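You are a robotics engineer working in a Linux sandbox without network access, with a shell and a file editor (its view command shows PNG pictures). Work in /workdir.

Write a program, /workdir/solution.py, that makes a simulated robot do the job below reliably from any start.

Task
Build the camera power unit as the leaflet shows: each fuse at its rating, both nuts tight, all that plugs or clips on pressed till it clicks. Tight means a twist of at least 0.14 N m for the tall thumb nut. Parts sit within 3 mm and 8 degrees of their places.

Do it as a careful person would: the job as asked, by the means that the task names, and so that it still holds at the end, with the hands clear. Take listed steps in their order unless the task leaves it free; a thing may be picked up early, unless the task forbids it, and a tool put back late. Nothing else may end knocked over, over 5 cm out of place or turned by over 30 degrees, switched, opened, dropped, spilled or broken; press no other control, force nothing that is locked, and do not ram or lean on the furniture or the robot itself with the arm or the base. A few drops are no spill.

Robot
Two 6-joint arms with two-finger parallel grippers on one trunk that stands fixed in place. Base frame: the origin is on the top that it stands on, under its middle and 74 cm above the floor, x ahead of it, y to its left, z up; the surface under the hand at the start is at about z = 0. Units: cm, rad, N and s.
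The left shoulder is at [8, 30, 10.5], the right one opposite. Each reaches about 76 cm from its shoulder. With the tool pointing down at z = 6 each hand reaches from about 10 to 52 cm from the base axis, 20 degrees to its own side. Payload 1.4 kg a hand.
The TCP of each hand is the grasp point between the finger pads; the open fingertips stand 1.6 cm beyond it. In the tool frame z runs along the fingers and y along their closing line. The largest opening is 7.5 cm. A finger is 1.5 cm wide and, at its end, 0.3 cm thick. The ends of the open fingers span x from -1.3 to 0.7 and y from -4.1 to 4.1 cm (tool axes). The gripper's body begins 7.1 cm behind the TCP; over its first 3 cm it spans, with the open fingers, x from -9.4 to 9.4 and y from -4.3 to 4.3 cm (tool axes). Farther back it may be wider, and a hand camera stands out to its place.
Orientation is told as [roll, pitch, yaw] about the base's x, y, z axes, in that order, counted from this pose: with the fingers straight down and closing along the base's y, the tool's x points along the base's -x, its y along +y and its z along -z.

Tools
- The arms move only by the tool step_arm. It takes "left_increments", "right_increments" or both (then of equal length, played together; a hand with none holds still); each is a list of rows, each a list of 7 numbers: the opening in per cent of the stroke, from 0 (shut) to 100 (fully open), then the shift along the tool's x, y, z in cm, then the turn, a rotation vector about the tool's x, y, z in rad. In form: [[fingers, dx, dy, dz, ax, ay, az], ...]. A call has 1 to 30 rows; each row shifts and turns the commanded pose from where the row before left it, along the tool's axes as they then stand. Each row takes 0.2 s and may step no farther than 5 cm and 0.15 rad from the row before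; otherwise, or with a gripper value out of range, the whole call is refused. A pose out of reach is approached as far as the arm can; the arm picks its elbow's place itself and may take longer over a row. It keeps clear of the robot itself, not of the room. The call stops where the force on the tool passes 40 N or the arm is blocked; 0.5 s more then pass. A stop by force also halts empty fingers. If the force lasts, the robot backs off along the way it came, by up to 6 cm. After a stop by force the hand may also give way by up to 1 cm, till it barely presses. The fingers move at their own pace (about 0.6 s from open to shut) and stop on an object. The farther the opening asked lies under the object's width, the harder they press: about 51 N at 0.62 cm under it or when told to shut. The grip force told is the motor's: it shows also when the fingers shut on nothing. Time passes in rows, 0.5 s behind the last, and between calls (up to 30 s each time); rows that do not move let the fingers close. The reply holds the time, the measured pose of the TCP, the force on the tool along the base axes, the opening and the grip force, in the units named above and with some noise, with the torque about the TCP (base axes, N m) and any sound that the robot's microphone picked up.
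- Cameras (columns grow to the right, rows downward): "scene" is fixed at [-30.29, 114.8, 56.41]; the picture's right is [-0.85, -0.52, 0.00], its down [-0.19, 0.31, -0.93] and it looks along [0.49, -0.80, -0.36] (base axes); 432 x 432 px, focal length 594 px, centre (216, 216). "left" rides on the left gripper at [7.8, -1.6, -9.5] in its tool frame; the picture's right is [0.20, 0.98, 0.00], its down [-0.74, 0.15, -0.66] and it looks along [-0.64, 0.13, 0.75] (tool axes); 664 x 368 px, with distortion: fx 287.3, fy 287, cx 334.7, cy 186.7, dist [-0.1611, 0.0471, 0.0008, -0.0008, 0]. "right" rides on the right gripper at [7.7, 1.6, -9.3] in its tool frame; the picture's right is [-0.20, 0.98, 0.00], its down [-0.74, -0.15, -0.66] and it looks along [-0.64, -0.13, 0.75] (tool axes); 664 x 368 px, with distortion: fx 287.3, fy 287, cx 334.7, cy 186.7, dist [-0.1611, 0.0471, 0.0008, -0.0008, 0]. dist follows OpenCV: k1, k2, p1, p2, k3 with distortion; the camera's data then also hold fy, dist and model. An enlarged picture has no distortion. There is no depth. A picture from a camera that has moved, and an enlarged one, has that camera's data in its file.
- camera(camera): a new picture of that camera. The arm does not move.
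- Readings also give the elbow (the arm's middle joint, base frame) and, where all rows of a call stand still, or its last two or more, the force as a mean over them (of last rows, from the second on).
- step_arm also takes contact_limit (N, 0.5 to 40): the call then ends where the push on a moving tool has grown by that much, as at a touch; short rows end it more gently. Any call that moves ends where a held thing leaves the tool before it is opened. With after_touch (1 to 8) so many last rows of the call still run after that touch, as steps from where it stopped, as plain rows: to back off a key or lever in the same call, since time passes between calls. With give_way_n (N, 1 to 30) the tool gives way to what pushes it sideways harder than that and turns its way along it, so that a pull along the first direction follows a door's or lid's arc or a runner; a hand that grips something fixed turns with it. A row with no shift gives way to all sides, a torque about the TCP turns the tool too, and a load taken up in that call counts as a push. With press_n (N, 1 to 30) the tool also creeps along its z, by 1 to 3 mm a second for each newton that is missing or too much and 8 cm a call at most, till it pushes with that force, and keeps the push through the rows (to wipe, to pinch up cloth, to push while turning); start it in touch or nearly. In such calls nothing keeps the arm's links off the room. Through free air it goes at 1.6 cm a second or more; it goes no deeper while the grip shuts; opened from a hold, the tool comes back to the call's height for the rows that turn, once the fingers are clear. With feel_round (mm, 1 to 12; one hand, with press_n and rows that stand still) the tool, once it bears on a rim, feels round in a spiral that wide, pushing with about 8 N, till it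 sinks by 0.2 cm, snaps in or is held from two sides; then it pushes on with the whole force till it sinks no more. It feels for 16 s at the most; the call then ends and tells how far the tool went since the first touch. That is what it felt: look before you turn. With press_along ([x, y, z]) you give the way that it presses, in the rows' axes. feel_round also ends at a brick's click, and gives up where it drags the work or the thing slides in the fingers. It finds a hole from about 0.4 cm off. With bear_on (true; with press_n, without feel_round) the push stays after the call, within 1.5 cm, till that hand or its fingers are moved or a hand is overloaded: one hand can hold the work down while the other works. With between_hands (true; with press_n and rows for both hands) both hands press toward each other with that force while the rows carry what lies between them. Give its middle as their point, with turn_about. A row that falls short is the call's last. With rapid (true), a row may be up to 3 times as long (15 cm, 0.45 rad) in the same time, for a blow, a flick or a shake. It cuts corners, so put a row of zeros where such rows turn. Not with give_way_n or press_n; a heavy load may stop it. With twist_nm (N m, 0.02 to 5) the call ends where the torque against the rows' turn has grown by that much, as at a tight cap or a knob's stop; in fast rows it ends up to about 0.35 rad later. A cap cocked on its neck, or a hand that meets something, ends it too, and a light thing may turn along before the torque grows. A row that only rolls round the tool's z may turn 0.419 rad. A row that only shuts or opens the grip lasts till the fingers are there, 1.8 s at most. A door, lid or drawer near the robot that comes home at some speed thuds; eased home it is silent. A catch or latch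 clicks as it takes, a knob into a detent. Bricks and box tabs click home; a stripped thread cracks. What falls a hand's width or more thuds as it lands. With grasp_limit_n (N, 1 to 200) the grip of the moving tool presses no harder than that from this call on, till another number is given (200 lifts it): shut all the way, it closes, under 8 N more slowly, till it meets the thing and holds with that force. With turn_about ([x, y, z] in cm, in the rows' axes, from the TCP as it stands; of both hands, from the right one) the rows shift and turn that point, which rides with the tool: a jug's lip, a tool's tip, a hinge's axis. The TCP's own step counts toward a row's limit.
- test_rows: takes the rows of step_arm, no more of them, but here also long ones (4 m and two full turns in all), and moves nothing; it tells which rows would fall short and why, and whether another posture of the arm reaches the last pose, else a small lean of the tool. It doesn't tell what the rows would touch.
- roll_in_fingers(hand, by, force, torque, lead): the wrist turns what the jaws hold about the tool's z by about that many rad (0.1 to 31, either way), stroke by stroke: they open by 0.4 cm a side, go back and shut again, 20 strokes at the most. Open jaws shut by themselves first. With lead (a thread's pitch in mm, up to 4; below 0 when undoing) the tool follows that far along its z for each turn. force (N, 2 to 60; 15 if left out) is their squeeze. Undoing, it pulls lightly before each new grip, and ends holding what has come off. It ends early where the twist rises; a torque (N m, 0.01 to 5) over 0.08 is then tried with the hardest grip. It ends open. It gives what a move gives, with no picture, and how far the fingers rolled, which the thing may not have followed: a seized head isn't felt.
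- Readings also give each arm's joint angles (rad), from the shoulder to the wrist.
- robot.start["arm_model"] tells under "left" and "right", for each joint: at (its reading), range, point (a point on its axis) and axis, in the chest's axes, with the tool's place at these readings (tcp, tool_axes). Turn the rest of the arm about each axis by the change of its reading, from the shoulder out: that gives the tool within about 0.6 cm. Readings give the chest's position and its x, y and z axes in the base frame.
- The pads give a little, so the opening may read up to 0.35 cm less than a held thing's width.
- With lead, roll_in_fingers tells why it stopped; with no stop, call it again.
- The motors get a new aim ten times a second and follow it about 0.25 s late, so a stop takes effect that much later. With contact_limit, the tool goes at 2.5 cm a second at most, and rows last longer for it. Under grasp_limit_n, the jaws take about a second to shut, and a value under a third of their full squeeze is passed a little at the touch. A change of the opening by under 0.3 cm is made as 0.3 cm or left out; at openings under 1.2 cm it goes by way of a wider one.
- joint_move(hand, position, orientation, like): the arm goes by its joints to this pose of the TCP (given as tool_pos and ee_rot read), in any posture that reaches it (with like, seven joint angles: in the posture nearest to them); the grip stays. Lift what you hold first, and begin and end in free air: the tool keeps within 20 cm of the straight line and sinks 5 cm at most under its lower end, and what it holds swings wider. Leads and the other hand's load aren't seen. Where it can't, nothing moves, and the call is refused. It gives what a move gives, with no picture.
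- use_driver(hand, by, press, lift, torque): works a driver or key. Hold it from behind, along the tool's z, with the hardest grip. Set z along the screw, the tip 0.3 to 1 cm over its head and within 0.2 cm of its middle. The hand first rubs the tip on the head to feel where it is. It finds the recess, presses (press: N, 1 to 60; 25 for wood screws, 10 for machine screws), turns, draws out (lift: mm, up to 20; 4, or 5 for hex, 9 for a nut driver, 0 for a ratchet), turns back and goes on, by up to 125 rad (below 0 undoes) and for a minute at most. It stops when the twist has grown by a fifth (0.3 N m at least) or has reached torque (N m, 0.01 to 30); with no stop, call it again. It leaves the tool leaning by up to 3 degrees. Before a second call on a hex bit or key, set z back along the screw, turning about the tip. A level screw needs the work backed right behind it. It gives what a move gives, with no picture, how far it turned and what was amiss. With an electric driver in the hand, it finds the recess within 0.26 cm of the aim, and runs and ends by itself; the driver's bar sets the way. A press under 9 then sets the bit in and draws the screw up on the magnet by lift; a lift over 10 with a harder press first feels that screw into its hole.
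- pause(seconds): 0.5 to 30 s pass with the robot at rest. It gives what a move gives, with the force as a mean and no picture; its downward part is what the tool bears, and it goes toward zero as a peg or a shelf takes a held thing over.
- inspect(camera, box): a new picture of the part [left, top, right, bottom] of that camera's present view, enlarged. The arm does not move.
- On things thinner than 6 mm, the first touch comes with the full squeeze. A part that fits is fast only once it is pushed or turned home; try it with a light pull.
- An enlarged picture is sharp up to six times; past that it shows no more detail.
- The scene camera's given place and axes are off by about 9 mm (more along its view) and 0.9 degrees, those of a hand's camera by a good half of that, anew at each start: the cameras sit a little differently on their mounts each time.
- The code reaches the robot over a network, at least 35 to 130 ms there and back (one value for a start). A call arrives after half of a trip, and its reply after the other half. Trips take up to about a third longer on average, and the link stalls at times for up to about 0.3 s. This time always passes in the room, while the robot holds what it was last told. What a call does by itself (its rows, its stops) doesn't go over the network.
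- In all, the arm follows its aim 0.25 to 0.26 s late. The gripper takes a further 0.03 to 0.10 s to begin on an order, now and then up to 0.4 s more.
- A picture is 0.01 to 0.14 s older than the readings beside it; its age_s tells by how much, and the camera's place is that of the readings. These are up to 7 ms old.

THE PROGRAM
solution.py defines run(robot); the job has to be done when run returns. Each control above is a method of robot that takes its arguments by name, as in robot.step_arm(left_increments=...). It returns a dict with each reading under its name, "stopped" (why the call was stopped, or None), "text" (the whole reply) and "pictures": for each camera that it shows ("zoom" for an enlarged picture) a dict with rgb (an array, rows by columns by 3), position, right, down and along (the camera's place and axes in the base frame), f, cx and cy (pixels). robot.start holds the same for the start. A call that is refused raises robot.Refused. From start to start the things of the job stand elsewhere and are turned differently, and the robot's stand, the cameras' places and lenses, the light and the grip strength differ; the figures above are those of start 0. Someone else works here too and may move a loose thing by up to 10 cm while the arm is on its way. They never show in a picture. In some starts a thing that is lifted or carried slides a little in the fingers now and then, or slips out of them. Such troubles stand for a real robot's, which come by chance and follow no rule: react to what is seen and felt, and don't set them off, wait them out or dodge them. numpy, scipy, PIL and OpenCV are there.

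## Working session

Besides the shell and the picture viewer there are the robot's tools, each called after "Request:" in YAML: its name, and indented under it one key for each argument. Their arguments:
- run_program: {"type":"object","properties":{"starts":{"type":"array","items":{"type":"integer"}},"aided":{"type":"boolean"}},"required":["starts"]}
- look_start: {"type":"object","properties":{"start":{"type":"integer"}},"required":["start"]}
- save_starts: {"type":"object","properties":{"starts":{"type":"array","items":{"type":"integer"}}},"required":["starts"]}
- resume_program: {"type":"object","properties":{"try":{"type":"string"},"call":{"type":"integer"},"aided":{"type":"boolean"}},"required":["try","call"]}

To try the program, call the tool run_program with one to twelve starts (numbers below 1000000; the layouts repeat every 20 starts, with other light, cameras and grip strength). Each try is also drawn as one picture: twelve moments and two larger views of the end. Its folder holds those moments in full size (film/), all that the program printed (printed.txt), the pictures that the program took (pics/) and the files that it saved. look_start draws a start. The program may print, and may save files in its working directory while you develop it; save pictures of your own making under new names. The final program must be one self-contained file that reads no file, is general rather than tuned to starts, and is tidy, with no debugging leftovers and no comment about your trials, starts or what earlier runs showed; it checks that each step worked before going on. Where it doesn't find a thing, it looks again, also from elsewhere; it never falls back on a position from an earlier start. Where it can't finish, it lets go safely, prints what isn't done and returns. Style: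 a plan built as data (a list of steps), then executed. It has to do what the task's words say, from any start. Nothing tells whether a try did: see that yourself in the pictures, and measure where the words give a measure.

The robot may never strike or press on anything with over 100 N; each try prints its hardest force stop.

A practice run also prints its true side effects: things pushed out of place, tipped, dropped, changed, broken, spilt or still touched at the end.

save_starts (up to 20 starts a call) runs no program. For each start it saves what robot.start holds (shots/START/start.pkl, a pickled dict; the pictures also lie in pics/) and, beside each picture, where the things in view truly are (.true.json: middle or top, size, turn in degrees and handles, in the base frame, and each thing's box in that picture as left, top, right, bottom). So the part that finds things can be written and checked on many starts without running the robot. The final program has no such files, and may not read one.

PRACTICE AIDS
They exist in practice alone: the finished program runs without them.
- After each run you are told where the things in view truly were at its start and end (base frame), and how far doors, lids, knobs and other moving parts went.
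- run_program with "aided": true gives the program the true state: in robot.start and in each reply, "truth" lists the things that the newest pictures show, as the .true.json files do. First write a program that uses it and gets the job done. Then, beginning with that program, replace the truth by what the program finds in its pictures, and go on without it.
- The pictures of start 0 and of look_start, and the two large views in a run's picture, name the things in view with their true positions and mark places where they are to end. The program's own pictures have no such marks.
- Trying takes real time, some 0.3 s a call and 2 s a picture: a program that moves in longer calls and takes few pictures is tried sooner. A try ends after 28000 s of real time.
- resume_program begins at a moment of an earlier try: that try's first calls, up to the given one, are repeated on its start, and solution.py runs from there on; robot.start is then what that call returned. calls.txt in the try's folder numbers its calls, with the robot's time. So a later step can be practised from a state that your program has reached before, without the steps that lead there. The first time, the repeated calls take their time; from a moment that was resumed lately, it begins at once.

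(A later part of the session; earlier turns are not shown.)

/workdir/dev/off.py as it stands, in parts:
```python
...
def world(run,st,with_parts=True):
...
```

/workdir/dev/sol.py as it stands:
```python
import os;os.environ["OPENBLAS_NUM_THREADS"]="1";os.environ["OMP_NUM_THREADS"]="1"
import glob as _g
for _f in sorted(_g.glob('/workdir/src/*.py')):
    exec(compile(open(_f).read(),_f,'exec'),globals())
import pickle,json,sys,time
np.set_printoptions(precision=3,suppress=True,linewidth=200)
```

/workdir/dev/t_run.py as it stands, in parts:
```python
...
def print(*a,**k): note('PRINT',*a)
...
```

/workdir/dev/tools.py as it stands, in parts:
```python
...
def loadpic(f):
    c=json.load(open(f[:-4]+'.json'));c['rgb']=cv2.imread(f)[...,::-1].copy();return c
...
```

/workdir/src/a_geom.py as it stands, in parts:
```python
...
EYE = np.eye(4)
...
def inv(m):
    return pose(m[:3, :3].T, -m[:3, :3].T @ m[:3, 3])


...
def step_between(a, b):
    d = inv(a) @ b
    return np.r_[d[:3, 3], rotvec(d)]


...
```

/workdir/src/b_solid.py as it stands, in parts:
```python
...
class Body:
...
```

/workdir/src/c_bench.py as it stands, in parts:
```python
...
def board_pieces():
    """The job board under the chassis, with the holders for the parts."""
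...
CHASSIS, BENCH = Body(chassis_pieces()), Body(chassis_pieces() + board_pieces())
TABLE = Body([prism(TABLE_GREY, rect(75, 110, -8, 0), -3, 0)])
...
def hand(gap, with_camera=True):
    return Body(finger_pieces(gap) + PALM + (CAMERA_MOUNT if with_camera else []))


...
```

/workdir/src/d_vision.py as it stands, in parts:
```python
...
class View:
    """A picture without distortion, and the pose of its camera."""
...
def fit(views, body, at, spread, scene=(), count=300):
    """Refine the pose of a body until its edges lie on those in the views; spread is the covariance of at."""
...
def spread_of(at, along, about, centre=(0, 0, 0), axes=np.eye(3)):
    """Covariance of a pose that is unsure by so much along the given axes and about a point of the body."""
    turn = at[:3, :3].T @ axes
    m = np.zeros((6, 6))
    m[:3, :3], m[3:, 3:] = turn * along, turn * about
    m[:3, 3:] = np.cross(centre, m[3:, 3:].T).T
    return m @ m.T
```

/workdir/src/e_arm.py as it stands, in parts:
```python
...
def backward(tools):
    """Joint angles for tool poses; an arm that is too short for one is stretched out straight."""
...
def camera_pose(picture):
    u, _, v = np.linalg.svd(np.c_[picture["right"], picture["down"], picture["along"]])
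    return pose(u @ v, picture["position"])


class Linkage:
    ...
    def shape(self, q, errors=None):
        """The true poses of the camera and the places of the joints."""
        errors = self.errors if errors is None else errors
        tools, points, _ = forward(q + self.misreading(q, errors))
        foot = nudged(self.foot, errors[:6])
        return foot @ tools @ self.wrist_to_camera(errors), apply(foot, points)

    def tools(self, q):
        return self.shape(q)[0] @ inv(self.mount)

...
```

View /workdir/v/b.png

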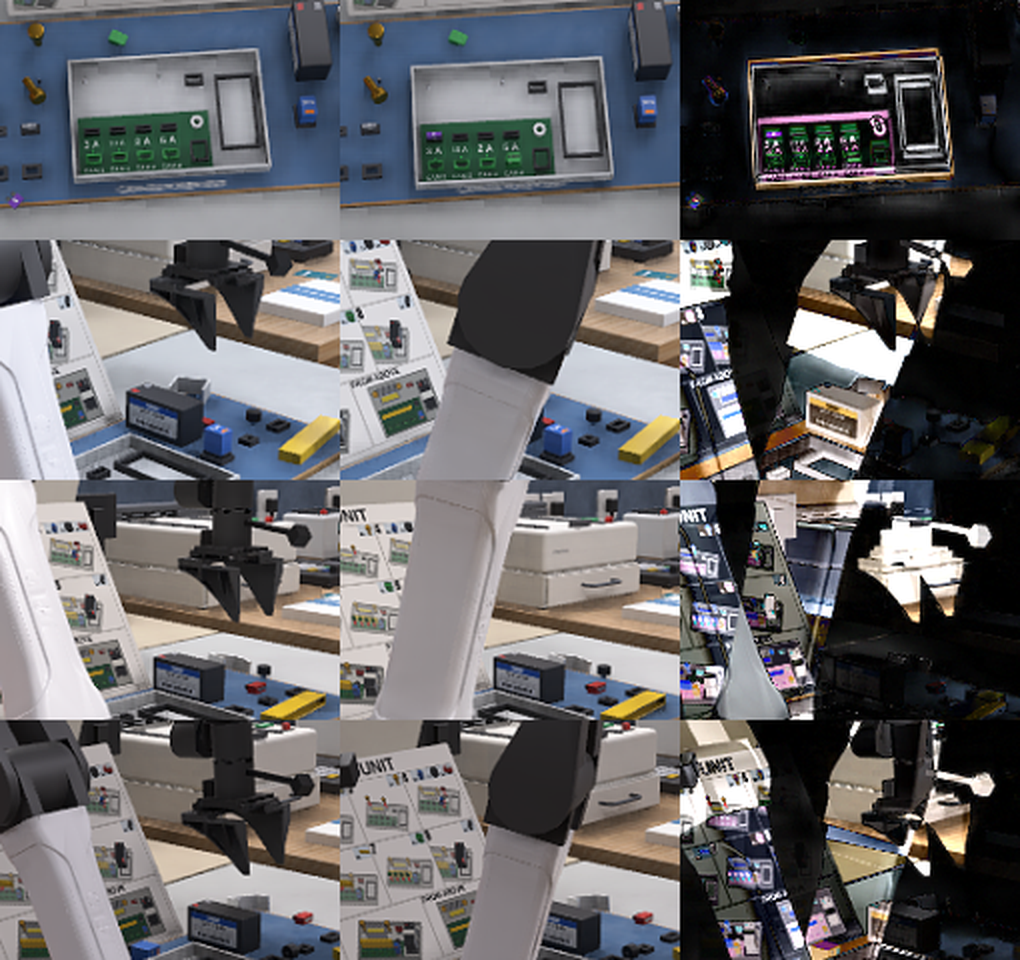

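```bash
cd /workdir; cat dev/off.py dev/pics.py; grep -n "def loadviews" -A22 dev/tools.py; ls runs | tr '\n' ' '; ls runs/028_start243/pics | tail -4; cat src/e_arm.py | sed -n 55,116p
```

```text
from tools import *
class Rb: pass
def world(run,st,with_parts=True):
    V,D=loadviews(run,st)
    rb=Rb();rb.start=pickle.load(open(f'/workdir/shots/{int(st)%20}/start.pkl','rb'))
    w=Worker(rb);sc=w.scene;sc.unknown=0
    for a in w.arms: a.linkage.__dict__.update(D['link'][a.side])
    base=nudged(w.arms[0].linkage.foot,w.arms[0].linkage.errors[:6])@inv(w.arms[0].foot)
    sc.scenery.append((TRUNK,base));sc.fixed.add(TRUNK,base)
    if with_parts:
        for p,(n,at) in zip(sc.parts,D['parts']): p.at=at
    return w,V,D
SEATS=[('supply module',(4.6,5.7,1.5)),('thumb nut',(5.8,10.8,1.7)),('thumb nut',(5.8,0.6,1.7)),('relay',(-5.5,-3.8,2.9)),('buzzer',(-1.4,-3.8,2.9)),('tamper contact',(5,-4,2.4)),
 *[(f'{a} A fuse',(-2,y,3.3)) for a,y in zip((3,10,2,5),ROW_Y)],('fuse guard',(-2,5.1,2.1)),*[('terminal block',(-5.8,y,3.0)) for y in ROW_Y],('battery',(0,-9.4,1.5)),('battery clip',(0,-9.4,6.68))]
# pics.py RUN START t1 t2 ... : the run's own pictures nearest to these sim times (zoom unless time is negative)
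from tools import *
import glob
d=f'/workdir/runs/{int(sys.argv[1]):03d}_start{sys.argv[2]}'
calls=[l.split() for l in open(d+'/calls.txt')]
calls=[(int(c[0]),float(c[1]),c[3]) for c in calls if len(c)>3 and c[3] in('inspect','camera')]
files=sorted(glob.glob(d+'/pics/*.png'),key=lambda f:int(f.split('/')[-1].split('_')[0]))
files=[f for f in files if not f.split('/')[-1].startswith('000')]
byno={int(f.split('/')[-1].split('_')[0]):f for f in files}
ims=[];L=[]
for t in map(float,sys.argv[3:]):
    k=min((i for i,c in enumerate(calls) if (c[2]=='inspect')==(t>0)),key=lambda i:abs(calls[i][1]-abs(t)))
    f=byno.get(calls[k][0]) or files[k]
    im=cv2.imread(f)[::-1,::-1,::-1];h,w=im.shape[:2]
    ims.append(np.ascontiguousarray(im[:,max(0,w//2-220):w//2+220] if t>0 else cv2.resize(im,None,fx=.66,fy=.66)));L.append(f'{calls[k][1]:.0f} {f.split("/")[-1]}')
sheet(ims,cols=3,labels=L,scale=0.85)
101:def loadviews(run,start="*"):
102-    D=pickle.load(open(glob.glob(f'/workdir/runs/{run:03d}_start{start}/views.pkl')[0],'rb'));return [unpack(d) for d in D['V']],D
103-import glob
104-def topdown(v,x0,x1,y0,y1,z,s=30,grid=1):
105-    xs=np.arange(x1,x0,-1/s);ys=np.arange(y1,y0,-1/s)
106-    P=np.stack([*np.meshgrid(xs,ys,indexing='ij'),np.full((len(xs),len(ys)),z)],-1)
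107-    px=v.project(P);im=np.clip(v.colours(px)*0.85,0,255).astype('u1').copy()
108-    im[v.holds(px.reshape(-1,2)).reshape(im.shape[:2])==0]=0
109-    for x in np.arange(np.ceil(x0),x1,grid):
110-        r=min(int((x1-x)*s),im.shape[0]-1);im[r,::4]=(255,255,0);cv2.putText(im,f'{x:g}',(0,r),0,0.35,(255,0,255))
111-    for y in np.arange(np.ceil(y0),y1,grid):
112-        c=int((y1-y)*s);im[::4,min(c,im.shape[1]-1)]=(255,255,0);cv2.putText(im,f'{y:g}',(c,im.shape[0]-3),0,0.35,(255,0,255))
113-    return im
114-def crop(v,c,r,s=300,im=None):
115-    p=v.project(c);h=r*v.f/norm(v.eye-c)
116-    M=np.array([[-s/2/h,0,s/2+p[0]*s/2/h],[0,-s/2/h,s/2+p[1]*s/2/h]])
117-    return cv2.warpAffine(np.clip(v.rgb*0.9,0,255).astype('u1') if im is None else im,M,(s,s),flags=cv2.INTER_CUBIC)
002_start4 003_start4 004_start4 005_start4 006_start4 007_start4 008_start4 009_start4 010_start4 011_start4 012_start0 012_start7 013_start7 014_start0 014_start3 014_start7 015_start20 015_start7 016_start104 016_start20 016_start41 016_start62 016_start7 016_start83 017_start0 017_start1 017_start2 017_start3 017_start4 017_start5 017_start6 017_start7 018_start10 018_start11 018_start12 018_start13 018_start14 018_start15 018_start8 018_start9 019_start11 019_start12 019_start14 019_start16 020_start11 020_start16 020_start8 021_start1 021_start2 021_start3 021_start4 021_start5 021_start6 022_start2 023_start200 023_start201 023_start203 023_start206 023_start208 023_start209 023_start211 023_start212 023_start213 023_start217 023_start218 023_start219 024_start1 024_start2 025_start3 025_start4 026_start222 026_start223 026_start231 026_start232 027_start0 027_start1 028_start222 028_start232 028_start243 028_start245 028_start246 028_start247 028_start251 028_start254 409_zoom.json
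409_zoom.png
414_zoom.json
414_zoom.png

class Linkage:
    """Where an arm's camera and fingers truly are for its readings, learnt from sightings of the bench."""

    # foot (6), zeros of the joints (6), their sag (6), camera mount (6)
    DOUBT = np.r_[5, 5, 0.4, 0.012, 0.012, 0.1, 0.001, [0.05] * 5, 0.001, [0.02] * 5, [0.6] * 3, [0.015] * 3]
    PLAY = np.diag(np.r_[[0.09] * 3, [0.003] * 3] ** 2)

    def __init__(self, foot, mount):
        self.foot, self.given_mount = foot, mount
        self.errors, self.spread = np.zeros(24), np.diag(self.DOUBT ** 2)
        self.sightings, self.seen_mount = [], None

    def wrist_to_camera(self, errors):
        return nudged(self.given_mount, errors[18:])

    @property
    def mount(self):
        """The camera's pose with respect to the fingers."""
        return self.wrist_to_camera(self.errors) if self.seen_mount is None else self.seen_mount

    @staticmethod
    def misreading(q, errors):
        tools, points, axes = forward(q)
        lever = np.cross(axes, tools[..., None, :3, 3] - points)[..., 2] / -30
        return errors[6:12] + errors[12:18] * lever

    def shape(self, q, errors=None):
        """The true poses of the camera and the places of the joints."""
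        errors = self.errors if errors is None else errors
        tools, points, _ = forward(q + self.misreading(q, errors))
        foot = nudged(self.foot, errors[:6])
        return foot @ tools @ self.wrist_to_camera(errors), apply(foot, points)

    def tools(self, q):
        return self.shape(q)[0] @ inv(self.mount)

    def joints(self, tools):
        true = backward(inv(nudged(self.foot, self.errors[:6])) @ tools @ (self.mount @ inv(self.wrist_to_camera(self.errors))))
        return true - self.misreading(true - self.errors[6:12], self.errors)

    def camera_spread(self, q):
        """How unsure the camera's pose is, as a step along the bench's axes."""
        undo = inv(self.shape(q)[0])
        slope = np.array([small_steps(self.shape(q, e)[0] @ undo) for e in self.errors + 1e-4 * np.eye(24)]).T / 1e-4
        to_bench = adjoint(inv(undo))
        return slope @ self.spread @ slope.T + to_bench @ self.PLAY @ to_bench.T

    def misfits(self, errors):
        q, undo, weight = map(np.array, zip(*self.sightings))
        return (weight @ small_steps(self.shape(q, errors)[0] @ undo)[..., None])[..., 0]

    def learn(self, q, camera, spread):
        weight = np.linalg.cholesky(np.linalg.inv(spread + adjoint(camera) @ self.PLAY @ adjoint(camera).T)).T
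        self.sightings.append((q, inv(camera), weight))
        for attempt in range(4):
            misfit = self.misfits(self.errors)
            slope = np.array([self.misfits(e) - misfit for e in self.errors + 1e-5 * np.eye(24)]) / 1e-5
            trust = 1 / np.sqrt(1 + (misfit ** 2).sum(1, keepdims=True) / 30) if attempt > 1 else 1
            slope, misfit = (slope * trust).reshape(24, -1), (misfit * trust).ravel()
            self.spread = np.linalg.inv(slope @ slope.T + np.diag(self.DOUBT ** -2.0))
            self.errors = self.errors - self.spread @ (slope @ misfit + self.errors / self.DOUBT ** 2)
```

```bash
cd /workdir; cat src/b_solid.py src/g_scene.py
```

```text
# ======================================================================== solids
# Things are modelled as unions of coloured convex pieces.


class Piece:
    """A convex solid: its corners, the planes of its faces and its edges."""

    def __init__(self, corners, colour, solid=True, rounding=0.0):
        self.corners, self.colour = np.asarray(corners, float), np.array(colour, float)
        self.solid, self.rounding = solid, rounding
        hull = ConvexHull(self.corners)
        planes, face = [], []
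        for equation in hull.equations:
            same = [i for i, p in enumerate(planes) if np.abs(p - equation).max() < 1e-5]
            face.append(same[0] if same else len(planes))
            if not same:
                planes.append(equation)
        self.planes = np.array(planes)
        self.edges = [(*np.delete(hull.simplices[i], k), face[i], face[j])
                      for i, around in enumerate(hull.neighbors) for k, j in enumerate(around)
                      if i < j and face[i] != face[j]]
        self.low, self.high = self.corners.min(0), self.corners.max(0)


class Body:
    def __init__(self, pieces):
        self.pieces = pieces
        self.corners = np.vstack([p.corners for p in pieces if p.solid])
        self.low, self.high = self.corners.min(0), self.corners.max(0)
        self.middle, self.radius = (self.low + self.high) / 2, norm(self.high - self.low) / 2
        self.centres = np.array([(p.low + p.high) / 2 for p in pieces])
        self.radii = np.array([norm(p.high - p.low) / 2 for p in pieces])
        self.ends = np.array([(p.corners[a], p.corners[b]) for p in pieces for a, b, _, _ in p.edges])
        self.sides = np.array([(p.planes[f], p.planes[g]) for p in pieces for _, _, f, g in p.edges])
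        self.owner = np.array([i for i, p in enumerate(pieces) for _ in p.edges])
        self.bend = (self.sides[:, 0, :3] * self.sides[:, 1, :3]).sum(1)
        self.rounding = np.array([p.rounding for p in pieces])[self.owner] * (self.bend < 0.85)

    def cast(self, origin, rays):
        """For unit rays from one origin: distance, normal and colour of the first hit."""
        reach, normal, colour = np.full(len(rays), np.inf), np.zeros((len(rays), 3)), np.zeros((len(rays), 3))
        to = self.centres - origin
        cone = np.sqrt(np.maximum((to * to).sum(1) - self.radii ** 2, 0))
        near = (to @ rays.T > cone[:, None]) | (cone == 0)[:, None]
        for i in np.flatnonzero(near.any(1)):
            piece, idx = self.pieces[i], np.flatnonzero(near[i])
            slope = piece.planes[:, :3] @ rays[idx].T
            slope[slope == 0] = 1e-12
            t = -(piece.planes[:, :3] @ origin + piece.planes[:, 3])[:, None] / slope
            entering = np.where(slope < 0, t, -np.inf)
            enter, leave = entering.max(0), np.where(slope > 0, t, np.inf).min(0)
            hit = (enter < leave) & (enter > 0) & (enter < reach[idx])
            idx = idx[hit]
            reach[idx], colour[idx] = enter[hit], piece.colour
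            normal[idx] = piece.planes[entering[:, hit].argmax(0), :3]
        return reach, normal, colour

    def clearance(self, points, limit=3.0):
        """Roughly how far each point is from the body; below 0 inside it."""
        gaps, near = np.full(len(points), limit), np.arange(len(points))
        for axis in range(3):
            along = points[near, axis]
            near = near[(along > self.low[axis] - limit) & (along < self.high[axis] + limit)]
        for piece in (p for p in self.pieces if p.solid and len(near)):
            gaps[near] = np.minimum(gaps[near], (piece.planes[:, :3] @ points[near].T + piece.planes[:, 3:]).max(0))
        return gaps

    def outline(self, pace):
        """Points along all edges, about pace apart."""
        solid = self.ends[[self.pieces[i].solid for i in self.owner]]
        points = np.vstack([np.linspace(a, b, int(norm(b - a) / pace) + 2) for a, b in solid])
        order = np.argsort(-np.linalg.norm(points - self.middle, axis=1))
        return points[order][np.unique(np.rint(points[order] / pace * 1.5), axis=0, return_index=True)[1]]


def cast(scene, origin, rays):
    """Ray casting in a list of (body, pose); also tells which of them each ray hits."""
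    reach, which = np.full(len(rays), np.inf), np.full(len(rays), -1)
    normal, colour = np.zeros((len(rays), 3)), np.zeros((len(rays), 3))
    for i, (body, at) in enumerate(scene):
        r, n, c = body.cast(apply(inv(at), origin), rays @ at[:3, :3])
        hit = r < reach
        reach[hit], normal[hit], colour[hit], which[hit] = r[hit], n[hit] @ at[:3, :3].T, c[hit], i
    return reach, normal, colour, which


def rect(dx, dy, x=0.0, y=0.0):
    return np.array([(-1, -1), (1, -1), (1, 1), (-1, 1)]) * (dx / 2, dy / 2) + (x, y)


def ring(radius, x=0.0, y=0.0, n=20):
    a = (np.arange(n) + 0.5) * 2 * math.pi / n
    return np.c_[np.cos(a), np.sin(a)] * radius * 2 / (1 + math.cos(math.pi / n)) + (x, y)


def loft(colour, *levels, rounding=0.0):
    """The convex solid through outlines, each given with its height."""
    return Piece(np.vstack([np.c_[outline, np.full(len(outline), z)] for outline, z in levels]), colour, True, rounding)


def prism(colour, outline, z0, z1, rounding=0.0):
    return loft(colour, (outline, z0), (outline, z1), rounding=rounding)


def patch(colour, outline, axis, level):
    """A printed mark on a face; the outline is in the two other axes."""
    return Piece(np.vstack([np.insert(outline, axis, level + d, 1) for d in (-0.004, 0.004)]), colour, False)


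def walls(colour, outer, inner, z0, z1, lead=0.0):
    """A tube between two outlines with as many corners, its mouth bevelled by lead."""
    pieces, middle = [], inner.mean(0)
    for i in range(len(outer)):
        side = [i - 1, i]
        if len(inner) == 4:
            mouth = inner + lead * np.sign(inner - middle)
        else:
            mouth = inner + lead * unit(inner - middle)
        levels = [(np.vstack([outer[side], inner[side]]), z0), (inner[side], z1 - lead),
                  (np.vstack([outer[side], mouth[side]]), z1)]
        pieces.append(loft(colour, *levels))
    return pieces


class Relief:
    """Heights over the bench, also widened by several margins, to test points for collisions."""

    CELL, STEP, CORNER, SHAPE = 0.1, 0.005, (-48.0, -62.0), (820, 1240)
    MARGINS = np.array([0, 0.1, 0.2, 0.3, 0.5, 0.8, 1.2, 1.8, 4.5])

    def __init__(self, scene, below=None):
        self.heights = np.zeros((len(self.MARGINS), *self.SHAPE), np.int16) if below is None else below.heights.copy()
        for body, at in scene:
            self.add(body, at)

    def cells(self, points):
        return np.array([np.clip((points[..., k] - self.CORNER[k]) / self.CELL + 0.5, 0, self.SHAPE[k] - 1) for k in (0, 1)], np.int32)

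    def add(self, body, at):
        corners = apply(at, body.corners)
        low, high = self.cells(corners.min(0) - self.MARGINS[-1]), self.cells(corners.max(0) + self.MARGINS[-1]) + 1
        top = np.zeros(high - low, np.float32)
        for piece in (p for p in body.pieces if p.solid):
            corners = apply(at, piece.corners)
            a, b = self.cells(corners.min(0)), self.cells(corners.max(0)) + 1
            x, y = (self.CORNER[k] + self.CELL * np.arange(a[k], b[k]) for k in (0, 1))
            upper, lower = np.full(b - a, corners[:, 2].max()), np.full(b - a, -np.inf)
            for nx, ny, nz, d in piece.planes @ inv(at):
                z = (0.4 * self.CELL * math.hypot(nx, ny) - d - nx * x[:, None] - ny * y) / (nz or 1e-9)
                upper, lower = (np.minimum(upper, z), lower) if nz >= 0 else (upper, np.maximum(lower, z))
            window = top[a[0] - low[0]:b[0] - low[0], a[1] - low[1]:b[1] - low[1]]
            np.maximum(window, np.where(upper >= lower, upper, 0), out=window)
        top, grown = np.int16(np.rint(top / self.STEP)), 0
        for heights, margin in zip(self.heights, self.MARGINS):
            while grown < round(margin / self.CELL):
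                top = cv2.dilate(top, cv2.getStructuringElement((cv2.MORPH_CROSS, cv2.MORPH_RECT)[grown % 2], (3, 3)))
                grown += 1
            window = heights[low[0]:high[0], low[1]:high[1]]
            window[:] = np.maximum(window, top)

    def height(self, points, level=0):
        row, column = self.cells(points)
        layer = np.int32(np.asarray(level) % len(self.MARGINS) * self.SHAPE[0])
        return self.heights.take((layer + row) * self.SHAPE[1] + column) * np.float32(self.STEP)

    def clear(self, points, level):
        """Whether all points along the last axis keep the margin of their level; downward, half of it does."""
        return (points[..., 2] >= self.height(points, level) + np.float32(self.MARGINS[level] / 2)).all(-1)

    def in_sight(self, eyes, points):
        way = unit(eyes - points)[..., None, :] * np.geomspace(0.6, 14, 14)[:, None]
        return self.clear(points[..., None, :] + way, 0)
# ======================================================================== what is known of the scene

GROUND = [(BENCH, EYE), (TABLE, EYE)]
YAWS = np.array([rot(Z * yaw) for yaw in np.arange(36) * math.pi / 18])
LIKELY, SURE, CLEAR = 0.7, 0.95, 1.15


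class Part:
    """One of the things of the job; at is None while it is lost or in a hand, and sure once it was seen from close by."""

    def __init__(self, name, kind):
        self.name, self.kind, self.body = name, kind, kind.body
        self.at, self.sure, self.seated, self.pressed = None, False, False, False
        self.last_seen, self.misses, self.shunned, self.doubted, self.alarms = None, 0, 0.0, False, 0

    @property
    def middle(self):
        return apply(self.at, self.body.middle)


class Scene:
    def __init__(self, parts):
        self.parts, self.scenery, self.reliefs = parts, [(SCENERY, EYE)], {}
        self.bare, self.fixed = Relief([(BENCH, EYE)]), Relief([(BENCH, EYE), (SCENERY, EYE)])
        self.unknown, self.mistaken, self.clicks = 7.0, [], 0

    def listen(self, reply):
        """Count the clicks that the robot hears."""
        self.clicks += bool(re.search("heard.*(snap|click)", reply["text"]))
        return reply

    def loose(self, name):
        return next(part for part in self.parts if part.name == name and not part.seated)

    def solids(self, without=None):
        return [(part.body, part.at) for part in self.parts if part.at is not None and part is not without]

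    def relief(self, without=None, below=None):
        """The heights of all that is in the way, or of the parts on what is given as below."""
        solids, below = self.solids(without), below or self.fixed
        key = below, b"".join(at.tobytes() for _, at in solids)
        if key not in self.reliefs:
            self.reliefs = dict(list(self.reliefs.items())[-2:] + [(key, Relief(solids, below))])
        return self.reliefs[key]

    @staticmethod
    def hovering(part, at, relief):
        """How far a part at this pose is over what could bear it."""
        points = apply(at, part.kind.points)
        points -= 0.2 * unit((points - apply(at, part.body.middle)) * (1, 1, 0) + 1e-9)
        return float((points[:, 2] - relief.height(points)).min())

    def recognise(self, part, views, place, reach, seeds=()):
        """The poses that a part near this place may have, each with its merit, the best first."""
        kind, body, relief = part.kind, part.body, self.relief(part, self.bare)
        clues = [Clues(view, body, place, reach, GROUND + self.solids(part)) for view in views]
        held = [at for at in kind.holders if norm((apply(at, body.middle) - place)[:2]) < reach + 0.5]
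        tilts = TILTS[kind.lean(TILTS) < 0.15 + 2 / body.radius]
        turns = np.vstack([(YAWS[:, None] @ kind.rests).reshape(-1, 3, 3), tilts[::1 + 4 * (len(kind.alike) > 2)]])
        found = []
        for merit, at in guesses(clues, body, turns, place, reach, relief, [*held, *seeds], kind.alike):
            if not any(self.same(kind, at, other, 0.4, 0.25) for other in held):
                merit -= 0.08 * (kind.lean(at) > 0.17) + 0.15 * np.clip(abs(self.hovering(part, at, relief)) - 0.3, 0, 2)
                merit -= 0.15 * (apply(at, body.corners)[:, 2].min() > WALL_TOP)
            merit -= 0.6 * (self.other_colour(part, at, views) or self.fixed.height(apply(at, body.middle)) > 8)
            found.append((merit, at))
        return sorted(found, key=lambda f: -f[0])

    def weigh(self, part, at, views):
        """The mean merit of a pose, bettered in each view on its own, and the pose as the last view has it."""
        merits, around = [], GROUND + self.solids(part)
        for view in views:
            clues = Clues(view, part.body, apply(at, part.body.middle), 0.5, around)
            clues.soften(0.06 + 0.02 * part.body.radius)
            merit, rough = improve([clues], part.body, at, 0.12, 0.04)
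            found = fit([view], part.body, rough, spread_of(rough, 0.1, 0.04, part.body.middle), around)
            merits.append(0.5 * merit + 1.6 * found.support)
        return np.mean(merits) - 0.6 * self.other_colour(part, at, views), found.at

    def contest(self, part, at, view):
        """How clearly the paint in a view speaks for a pose (1) or for its twin (-1)."""
        if part.kind is GUARD:
            return self.gapes(part, at, view) - self.gapes(part, at @ GUARD.twin, view)
        outline = view.project(apply(at, part.body.corners))
        grid = np.stack(np.meshgrid(*np.linspace(outline.min(0), outline.max(0), 110).T), -1)
        pixels, others = grid.reshape(-1, 2), GROUND + self.solids(part) + view.own
        (_, _, mine, which), (_, _, twins, which_else) = (cast([(part.body, p), *others], view.eye, view.rays(pixels))
                                                          for p in (at, at @ part.kind.twin))
        differ = (which == 0) & (which_else == 0) & (np.abs(mine - twins).sum(1) > 40) & view.holds(pixels)
        differ = cv2.erode(np.uint8(differ).reshape(110, 110), np.ones((3, 3))).ravel() > 0
        seen = view.colours(pixels)[differ] if differ.any() else mine[differ]
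        return (paint_likeness(seen, mine[differ]) - paint_likeness(seen, twins[differ])).sum() / (differ.sum() + 40)

    def gapes(self, part, at, view):
        """Whether a view shows the guard's underside as a dark slot between bright rims (above 0) or as a plain face (below)."""
        points = apply(at, np.stack(np.meshgrid(np.linspace(-0.9, 0.9, 19), np.linspace(-5.7, 5.7, 20), [0.0]), -1)[:, :, 0])
        pixels, sight = view.project(points), points[:, 9] - view.eye
        shown = cast(GROUND + self.solids(part) + view.own, view.eye, unit(sight))[0] > np.linalg.norm(sight, axis=1)
        shown &= view.holds(pixels).all(1) & (unit(sight) @ at[:3, 2] > 0.25)
        if shown.sum() < 5:
            return 0.0
        yellow = np.maximum(view.colours(pixels)[shown] @ (1, 0, -1), 0) + 10
        depth = np.minimum(yellow[:, :7].max(1), yellow[:, -7:].max(1)) / yellow[:, 6:-6].min(1)
        return float(np.clip((np.median(depth) - 1.1) / 0.08, -0.5, 3))

    def watch(self, view, others):
        """Doubt the loose parts in whose places a view shows bare ground."""
        for part in (part for part in self.parts if part.at is not None and not (part.seated or part.doubted) and part.alarms < 3):
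            pixels = view.project(apply(part.at, 0.7 * part.kind.points[::len(part.kind.points) // 40 + 1] + 0.3 * part.body.middle))
            if view.holds(pixels).mean() < 0.6 or norm(part.middle - view.eye) > 20 + 8 * part.body.radius:
                continue
            seen, rays = view.colours(pixels), view.rays(pixels)
            _, normal, paint, which = cast([(part.body, part.at), *GROUND, *self.scenery, *self.solids(part), *others], view.eye, rays)
            _, up, bare, ground = cast(GROUND, view.eye, rays)
            shown = (which == 0) & (ground >= 0) & view.holds(pixels)
            telling = shown & (np.abs(paint - bare).sum(1) > 100)
            gone = paint_likeness(seen, bare, 0.3) * (likeness(seen, shaded(bare, up)) > likeness(seen, shaded(paint, normal)) + 0.15)
            if shown.mean() > 0.45 and gone[telling].sum() / (telling.sum() + 2) > 0.25 + 0.5 / part.body.radius:
                note("vacated", part.name, part.middle)
                part.sure, part.doubted, part.alarms = False, True, part.alarms + 1

    def settled(self, part, at, eye, respin=True):
        """A pose as seen from an eye, put right where the part evidently stands in a holder or lies flat."""
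        kind, middle = part.kind, apply(at, part.body.middle)
        if len(kind.alike) > 2 and respin:
            level = np.cross(at[:3, 2], Z) if abs(at[2, 2]) < 0.98 else X
            at = at @ spin(Z * math.atan2(level @ at[:3, 1], level @ at[:3, 0]))
        up = at[:3, :3] @ kind.ups[np.argmax(kind.ups @ at[2, :3])]
        if up[2] > 0.997:
            at = shift(middle) @ pose(turn_onto(up, Z)) @ shift(-middle) @ at
        sight, relief = (eye - middle) / max(eye[2] - middle[2], 1), self.relief(part, self.bare)
        tried = [shift(up * sight) @ at for up in sorted(np.arange(-0.8, 0.81, 0.1) / norm(sight), key=abs)]
        for other in tried:
            over = [other[2, 3] - holder[2, 3] for holder in kind.holders if self.same(kind, other, holder, 0.4, 0.3)]
            over = over[0] if over else self.hovering(part, other, relief)
            if abs(over) < 0.11:
                return shift(-over * sight) @ other
        return at

    @staticmethod
    def other_colour(part, at, views):
        """Whether a fuse at this pose has the colour of another rating."""
        if part.kind not in FUSES.values():
            return False
        points = apply(at, spiral(40) * (0.1, 0.8, 0.45) + 0.62 * Z)
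        seen = np.vstack([view.colours(view.project(points)) for view in views])
        return part.kind is not max(FUSES.values(), key=lambda kind: paint_likeness(seen, kind.paint).mean() * (np.ptp(kind.paint) + 30))

    @staticmethod
    def same(kind, a, b, along, about):
        """Whether two poses of a part differ by no more than that, as far as its shape tells."""
        turns = np.einsum("kij,ij->k", (a @ kind.alike)[:, :3, :3], b[:3, :3])
        slack = about + (math.pi / 24 if len(kind.alike) > 2 else 0)
        return turns.max() > 1 + 2 * math.cos(slack) and norm(apply(a, kind.body.middle) - apply(b, kind.body.middle)) < along

    def oddities(self, view):
        """At half a view's size: its pixels and colours, where it should show the ground, and how odd that looks."""
        pixels = np.stack(np.meshgrid(*(np.arange(0, n - 1, 2) + 0.5 for n in view.size)), -1)
        shape, seen, rays = pixels.shape[:2], view.colours(pixels, 0.6), view.rays(pixels.reshape(-1, 2))
        reach, normal, colour, which = cast(GROUND + self.scenery + view.own, view.eye, rays)
        ground = ((which >= 0) & (which < 2) & view.holds(pixels.reshape(-1, 2))).reshape(shape)
        look = np.float32(np.c_[colour / 60, normal, np.log(np.minimum(reach, 99)) * 5]).reshape(*shape, -1)
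        plain = grown(cv2.morphologyEx(look, cv2.MORPH_GRADIENT, np.ones((3, 3))).max(2), 1) < 0.4
        change = np.linalg.norm(cv2.morphologyEx(seen, cv2.MORPH_GRADIENT, np.ones((3, 3))), axis=2) / (30 + np.linalg.norm(seen, axis=2))
        odd = np.maximum(1 - as_expected(seen, colour.reshape(seen.shape), normal.reshape(seen.shape)), np.clip(change / 0.15 - 0.6, 0, 0.7) * plain)
        return np.float16(pixels.reshape(-1, 2)), np.float16(seen), grown(~ground, 2) == 0, np.float16(odd)

    @staticmethod
    def remoteness(places):
        """From 0 on the job board to 1 well away from it."""
        return np.clip(np.maximum(BENCH.low - places, places - BENCH.high)[..., :2].max(-1) / 10, 0, 1)

    def candidates(self, part, views, count):
        """Places where the views agree on something of a part's paint that is not known yet."""
        cell, body = 0.3, part.body
        grid = np.stack(np.meshgrid(np.arange(-31, 23, cell), np.arange(-48, 48, cell), [0.0]), -1)[:, :, 0]
        ground = cv2.erode(self.bare.height(grid), np.ones((7, 7)))
        within = (self.fixed.height(grid, 5) < self.bare.height(grid, 5) + 0.5) & ((((grid[..., :2] - (-4, 0)) / (27, 48)) ** 4).sum(2) < 1)
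        levels = [z for z in (0.4, 0.9, 1.6, 2.6, 4.6) if 0.65 * np.min(body.high - body.low) < z < np.ptp(body.corners[:, 2]) + 0.8]
        grid = np.array([grid + (ground + z)[..., None] * Z for z in levels]).reshape(-1, *grid.shape[1:])
        total, weight = np.zeros(grid.shape[:2]), np.full(grid.shape[:2], 0.7)
        for view in views:
            pixels, seen, shown, odd = view.oddities = view.oddities or self.oddities(view)
            shown = shown & (grown(cast(self.solids(), view.eye, view.rays(pixels))[3].reshape(shown.shape) >= 0, 1) == 0)
            pixels = np.float32(view.project(grid) / 2 - 0.25)
            shown = cv2.remap(np.uint8(shown), pixels, None, cv2.INTER_NEAREST) * (np.linalg.norm(grid - view.eye, axis=2) < 45)
            total += shown * cv2.remap(np.float32(paint_likeness(np.float32(seen), part.kind.paint) * odd) ** 0.5, pixels, None, cv2.INTER_LINEAR)
            weight += shown
        scores = ((total / weight) ** 3).reshape(len(levels), *ground.shape) * within * (1 - 0.6 * self.remoteness(grid[:len(ground)]))
        score = cv2.GaussianBlur(np.float32(scores.max(0)), (0, 0), 0.45 * body.radius / cell)
        grid = grid[:len(score)]
        for place in (place for kind, place in self.mistaken if kind is part.kind):
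            score[np.linalg.norm((grid - place)[..., :2], axis=2) < 0.3 + body.radius] *= 0.25
        peaks = (score == grown(score, int(0.7 * body.radius / cell))) & (score > max(0.1 * score.max(), 0.002))
        return grid[peaks][np.argsort(-score[peaks])[:count]]

    def vacant_holders(self, part):
        return [at for at in part.kind.holders
                if all(body.clearance(apply(inv(other) @ at, part.kind.points)).min() > 0 for body, other in self.solids(part))]

    def best_views(self, views, place, radius, count=3):
        """Those of the views that show a place best."""
        ball, rated = place + 0.7 * radius * spiral(16) * (1, 1, 0.3), []
        for view in views:
            reach = cast(self.scenery + view.own + [(BENCH, EYE)], view.eye, unit(ball - view.eye))[0]
            shown = view.holds(view.project(ball)) & (reach > norm(place - view.eye) - radius - 0.5)
            if shown.mean() > 0.55:
                rated.append((shown.mean() ** 2 * view.f / norm(place - view.eye), view))
        return [view for _, view in sorted(rated, key=lambda r: -r[0])[:count]]

    def suspects(self, part, views, count):
        """The poses that some views suggest for a lost part, each with its merit, the best first."""
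        places, found = list(self.candidates(part, views, count)), []
        places[1:1] = [place for place in (apply(at, part.body.middle) for at in self.vacant_holders(part) if at[0, 0] > 0)
                       if sum(kind is part.kind and norm(place - other) < 0.6 for kind, other in self.mistaken) < 2]
        for place in places:
            best = self.best_views(views, place, part.body.radius, 2)
            if best and max([merit for merit, _ in found], default=0) < CLEAR:
                merit, at = self.recognise(part, best, place, 0.4 + 0.55 * part.body.radius)[0]
                middle = apply(at, part.body.middle)
                merit -= 0.3 * (norm((middle - place)[:2]) > 0.5 + 0.65 * part.body.radius) + 0.15 * self.remoteness(middle)
                merit -= 0.15 * sum(kind is part.kind and norm((middle - other)[:2]) < part.body.radius for kind, other in self.mistaken)
                found.append((merit, at))
                note("  suspect", part.name, place, len(best), round(found[-1][0], 2))
        return sorted(found, key=lambda f: -f[0])


def note(*things):
    print(*things)


def keep(view, part, at, tag):
    KEPT.append((view, part, at, tag))


KEPT = []


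def said(reply):
    return " | ".join(line for line in reply["text"].split("\n") if not line.startswith(("left_", "right_", "time_s", "chest")) and "joints allow" not in line and "stops so far" not in line)
```

```bash
cd /workdir/dev; grep -n "def loadpic" -A8 tools.py; sed -n 1,58p ../src/d_vision.py | head -60; ls ../runs/021_start1/pics | head -12; ls ../runs/023_start200/pics | wc -l; ls ../runs/026_start222/pics | tr '\n' ' ' | cut -c1-900
```

```text
57:def loadpic(f):
58-    c=json.load(open(f[:-4]+'.json'));c['rgb']=cv2.imread(f)[...,::-1].copy();return c
59-def calibrate2(make,P,groups,free=None,iters=4,prior=0.1,count=700,wide=(2.5,1.5,1,0.7),pose_sd=(1,1,1,.2,.2,.2),pace=1):
60-    """groups: list of dict(at, obs=[dict(view,arg,scene)]); one pose per group; make(P,arg)."""
61-    P=dict(P);P0=dict(P);free=free or list(P)
62-    for g in groups: g['at0']=g['at']
63-    for it in range(iters):
64-        cache={};G=[];last=it>=iters-2
65-        for gi,g in enumerate(groups):
# ======================================================================== fitting models to pictures

SEARCH = 14


class View:
    """A picture without distortion, and the pose of its camera."""

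    def __init__(self, picture, at, balance=(1, 1, 1)):
        rgb = picture["rgb"].astype(np.float32)
        self.f, self.centre = picture["f"], np.array([picture["cx"], picture["cy"]]) - 0.5
        self.size = np.array(rgb.shape[1::-1])
        self.valid = np.ones(rgb.shape[:2], np.uint8)
        if "dist" in picture:
            self.valid[:5] = 0
            lens = np.array([[self.f, 0, self.centre[0]], [0, picture["fy"], self.centre[1]], [0, 0, 1]])
            self.size, self.centre = self.size + (200, 110), self.centre + (100, 55)
            ideal = np.array([[self.f, 0, self.centre[0]], [0, self.f, self.centre[1]], [0, 0, 1]])
            maps = cv2.initUndistortRectifyMap(lens, np.array(picture["dist"], float), None, ideal,
                                               tuple(map(int, self.size)), cv2.CV_32FC1)
            rgb = cv2.remap(rgb, *maps, cv2.INTER_CUBIC, borderMode=cv2.BORDER_REPLICATE)
            self.valid = cv2.remap(self.valid, *maps, cv2.INTER_NEAREST)
        self.rgb, self.at, self.own, self.oddities = np.maximum(rgb, 0) * np.float32(balance), at, [], None
        self.valid = cv2.erode(self.valid, np.ones((7, 7), np.uint8), borderValue=0)

    @property
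    def eye(self):
        return self.at[:3, 3]

    def moved(self, by):
        self.at, self.own = by @ self.at, [(body, by @ at) for body, at in self.own]
        return self

    def project(self, points):
        p = apply(inv(self.at), points)
        return p[..., :2] / np.maximum(p[..., 2:], 1e-3) * self.f + self.centre

    def rays(self, pixels):
        p = (np.asarray(pixels, float) - self.centre) / self.f
        return unit(np.concatenate([p, np.ones_like(p[..., :1])], -1)) @ self.at[:3, :3].T

    def on_level(self, pixels, z):
        rays = self.rays(pixels)
        return self.eye + rays * ((z - self.eye[2]) / np.minimum(rays[..., 2:], -1e-3))

    def holds(self, pixels):
        u, v = np.clip(np.rint(pixels), 0, self.size - 1).astype(int).T
        return self.valid[v, u].T > 0

    def colours(self, pixels, blur=0.0):
        image = cv2.GaussianBlur(self.rgb, (0, 0), blur) if blur else self.rgb
        p = np.float32(pixels)
        if p.ndim == 2:
            return self.colours(p[:, None], blur)[:, 0]
        return cv2.remap(image, p[..., 0], p[..., 1], cv2.INTER_LINEAR, borderMode=cv2.BORDER_REPLICATE)


def shaded(colour, normal):
000_left.json
000_left.png
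000_right.json
000_right.png
000_scene.json
000_scene.png
002_left.json
002_left.png
005_right.json
005_right.png
009_left.json
009_left.png
990
000_left.json 000_left.png 000_right.json 000_right.png 000_scene.json 000_scene.png 002_left.json 002_left.png 005_right.json 005_right.png 009_left.json 009_left.png 011_left.json 011_left.png 013_left.json 013_left.png 014_zoom.json 014_zoom.png 019_right.json 019_right.png 021_right.json 021_right.png 023_right.json 023_right.png 024_zoom.json 024_zoom.png 027_right.json 027_right.png 029_right.json 029_right.png 032_right.json 032_right.png 034_right.json 034_right.png 037_right.json 037_right.png 041_right.json 041_right.png 043_right.json 043_right.png 046_right.json 046_right.png 050_left.json 050_left.png 052_left.json 052_left.png 055_left.json 055_left.png 059_left.json 059_left.png 063_left.json 063_left.png 066_left.json 066_left.png 068_left.json 068_left.png 071_left.json 071_left.png 075_right.json 075_right.png 076_zoom.json 076_zoom.png 080_left.json 080_left.png 081_zo
```

```bash
cd /workdir/dev; cat > x_ch.py <<'E'
# chassis against board in the wide pictures of runs
from off import *
BOARD=Body(board_pieces())
def check(run,st,n=6):
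    try: w,V,D=world(run,st,False)
    except Exception as e: print(run,st,'no',repr(e)[:40]);return
    d=f'/workdir/runs/{run:03d}_start{st}'
    fs=sorted([f for f in glob.glob(d+'/pics/*_left.png')+glob.glob(d+'/pics/*_right.png')],key=lambda f:int(f.split('/')[-1].split('_')[0]))[6:]
    out=[]
    for part in np.array_split(np.arange(len(fs)),n):
        for i in part[::-1][:6]:
            f=fs[i];a=w.arms['right' in f];p=loadpic(f)
            q=backward(inv(a.foot)@camera_pose(p)@inv(a.linkage.given_mount));a.q=q
            v=View(p,a.linkage.shape(q)[0]);v.own=[(hand(2.0,False),a.linkage.tools(q))]
            c=max((fit([v],CHASSIS,EYE,spread_of(EYE,(s,s,0.1),(0.005,0.005,s/20)),[(BOARD,EYE),(TABLE,EYE)],500) for s in(0.2,0.7)),key=lambda f:f.support)
            b=max((fit([v],BOARD,c.at,spread_of(EYE,(s,s,0.03),(0.002,0.002,s/20)),[(CHASSIS,c.at),(TABLE,EYE)],500) for s in(0.2,0.7)),key=lambda f:f.support)
            if min(c.support,b.support)>0.3 and min(c.count,b.count)>150 and np.sqrt(np.diag(b.spread)[:2]).max()<0.05:
                s=step_between(b.at,c.at);out.append(f'{f.split("/")[-1].split("_")[0]}:({s[0]:.2f} {s[1]:.2f} {s[5]*57:.1f})');break
    print(run,st,*out,flush=True)
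for a in sys.argv[1:]:
    r,s=a.split(':');check(int(r),s,4)
E
(timeout 500 python3 x_ch.py 28:243 28:222 28:254 28:245 28:246 28:247 28:232 28:251 26:222 26:223 26:231 26:232 22:2 > /tmp/a.txt 2>&1 &  timeout 500 python3 x_ch.py 21:1 21:2 21:3 21:4 21:5 21:6 23:200 23:201 23:203 23:206 23:208 23:209 23:211 23:212 23:213 23:217 23:218 23:219 > /tmp/b.txt 2>&1; wait); sleep 5; cat /tmp/a.txt /tmp/b.txt | sed 's/0\.\([0-9]\)/.\1/g'
```

```text
28 243 038:(.02 -.02 -.0) 071:(-.00 -.00 .0) 282:(-.05 .01 -.1)
28 222 069:(.03 -.01 .1) 096:(.02 -.01 -.0) 361:(-.01 -.00 -.1)
28 254 037:(.01 -.04 .0) 061:(.00 -.00 -.0) 110:(.01 .00 .1) 419:(.03 .01 .0)
28 245 030:(.05 -.06 -.3) 071:(.01 .01 .0) 127:(.00 .00 .0)
28 246 050:(.03 .05 .1) 068:(.02 .01 .1) 105:(-.00 -.00 -.0) 170:(.01 -.00 -.0)
28 247 374:(-.02 .05 -.1) 454:(.01 -.05 -.1)
28 232 040:(-.04 .01 .1) 055:(.01 -.01 -.1) 088:(.00 -.03 -.0)
28 251 030:(.01 .01 -.1) 061:(.02 -.01 .0) 099:(.03 -.00 .0) 455:(.06 .01 .0)
26 222 165:(.00 -.02 -.1) 1023:(-.02 -.05 -.0)
26 223 220:(-.02 -.01 -.1) 393:(.00 -.06 .0)
26 231 276:(-.00 -.01 .1)
26 232 265:(.07 .02 -.1)
22 2 no IndexError('list index out of range')
21 1 030:(.01 -.06 .1) 059:(.02 -.00 .0) 424:(.03 -.02 -.0)
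21 2 033:(.01 .00 -.0) 060:(.03 -.00 .1) 165:(-.00 -.01 .0)
21 3 062:(.01 -.02 .0)
21 4 043:(-.01 .00 .2) 290:(-.06 .03 .4)
21 5 286:(.02 .01 .2)
21 6 043:(-.01 -.02 .0) 057:(.02 .01 -.0) 217:(-.01 -.00 .1)
23 200 466:(-.04 .04 .3) 848:(-.02 .04 .2)
23 201 778:(.01 -.08 -.0)
23 203 105:(.01 -.00 .0)
23 206 no IndexError('list index out of range')
23 208 no IndexError('list index out of range')
23 209 266:(.01 -.02 .0) 890:(.01 -.03 .1) 1253:(.02 .04 .0)
23 211 437:(.14 -.08 .6) 740:(.02 .14 .2)
23 212 no IndexError('list index out of range')
23 213 no IndexError('list index out of range')
23 217 no IndexError('list index out of range')
23 218 144:(-.00 -.01 .1) 602:(.04 -.00 .0) 1389:(.01 .15 .1)
23 219 493:(-.06 -.04 .2)
```

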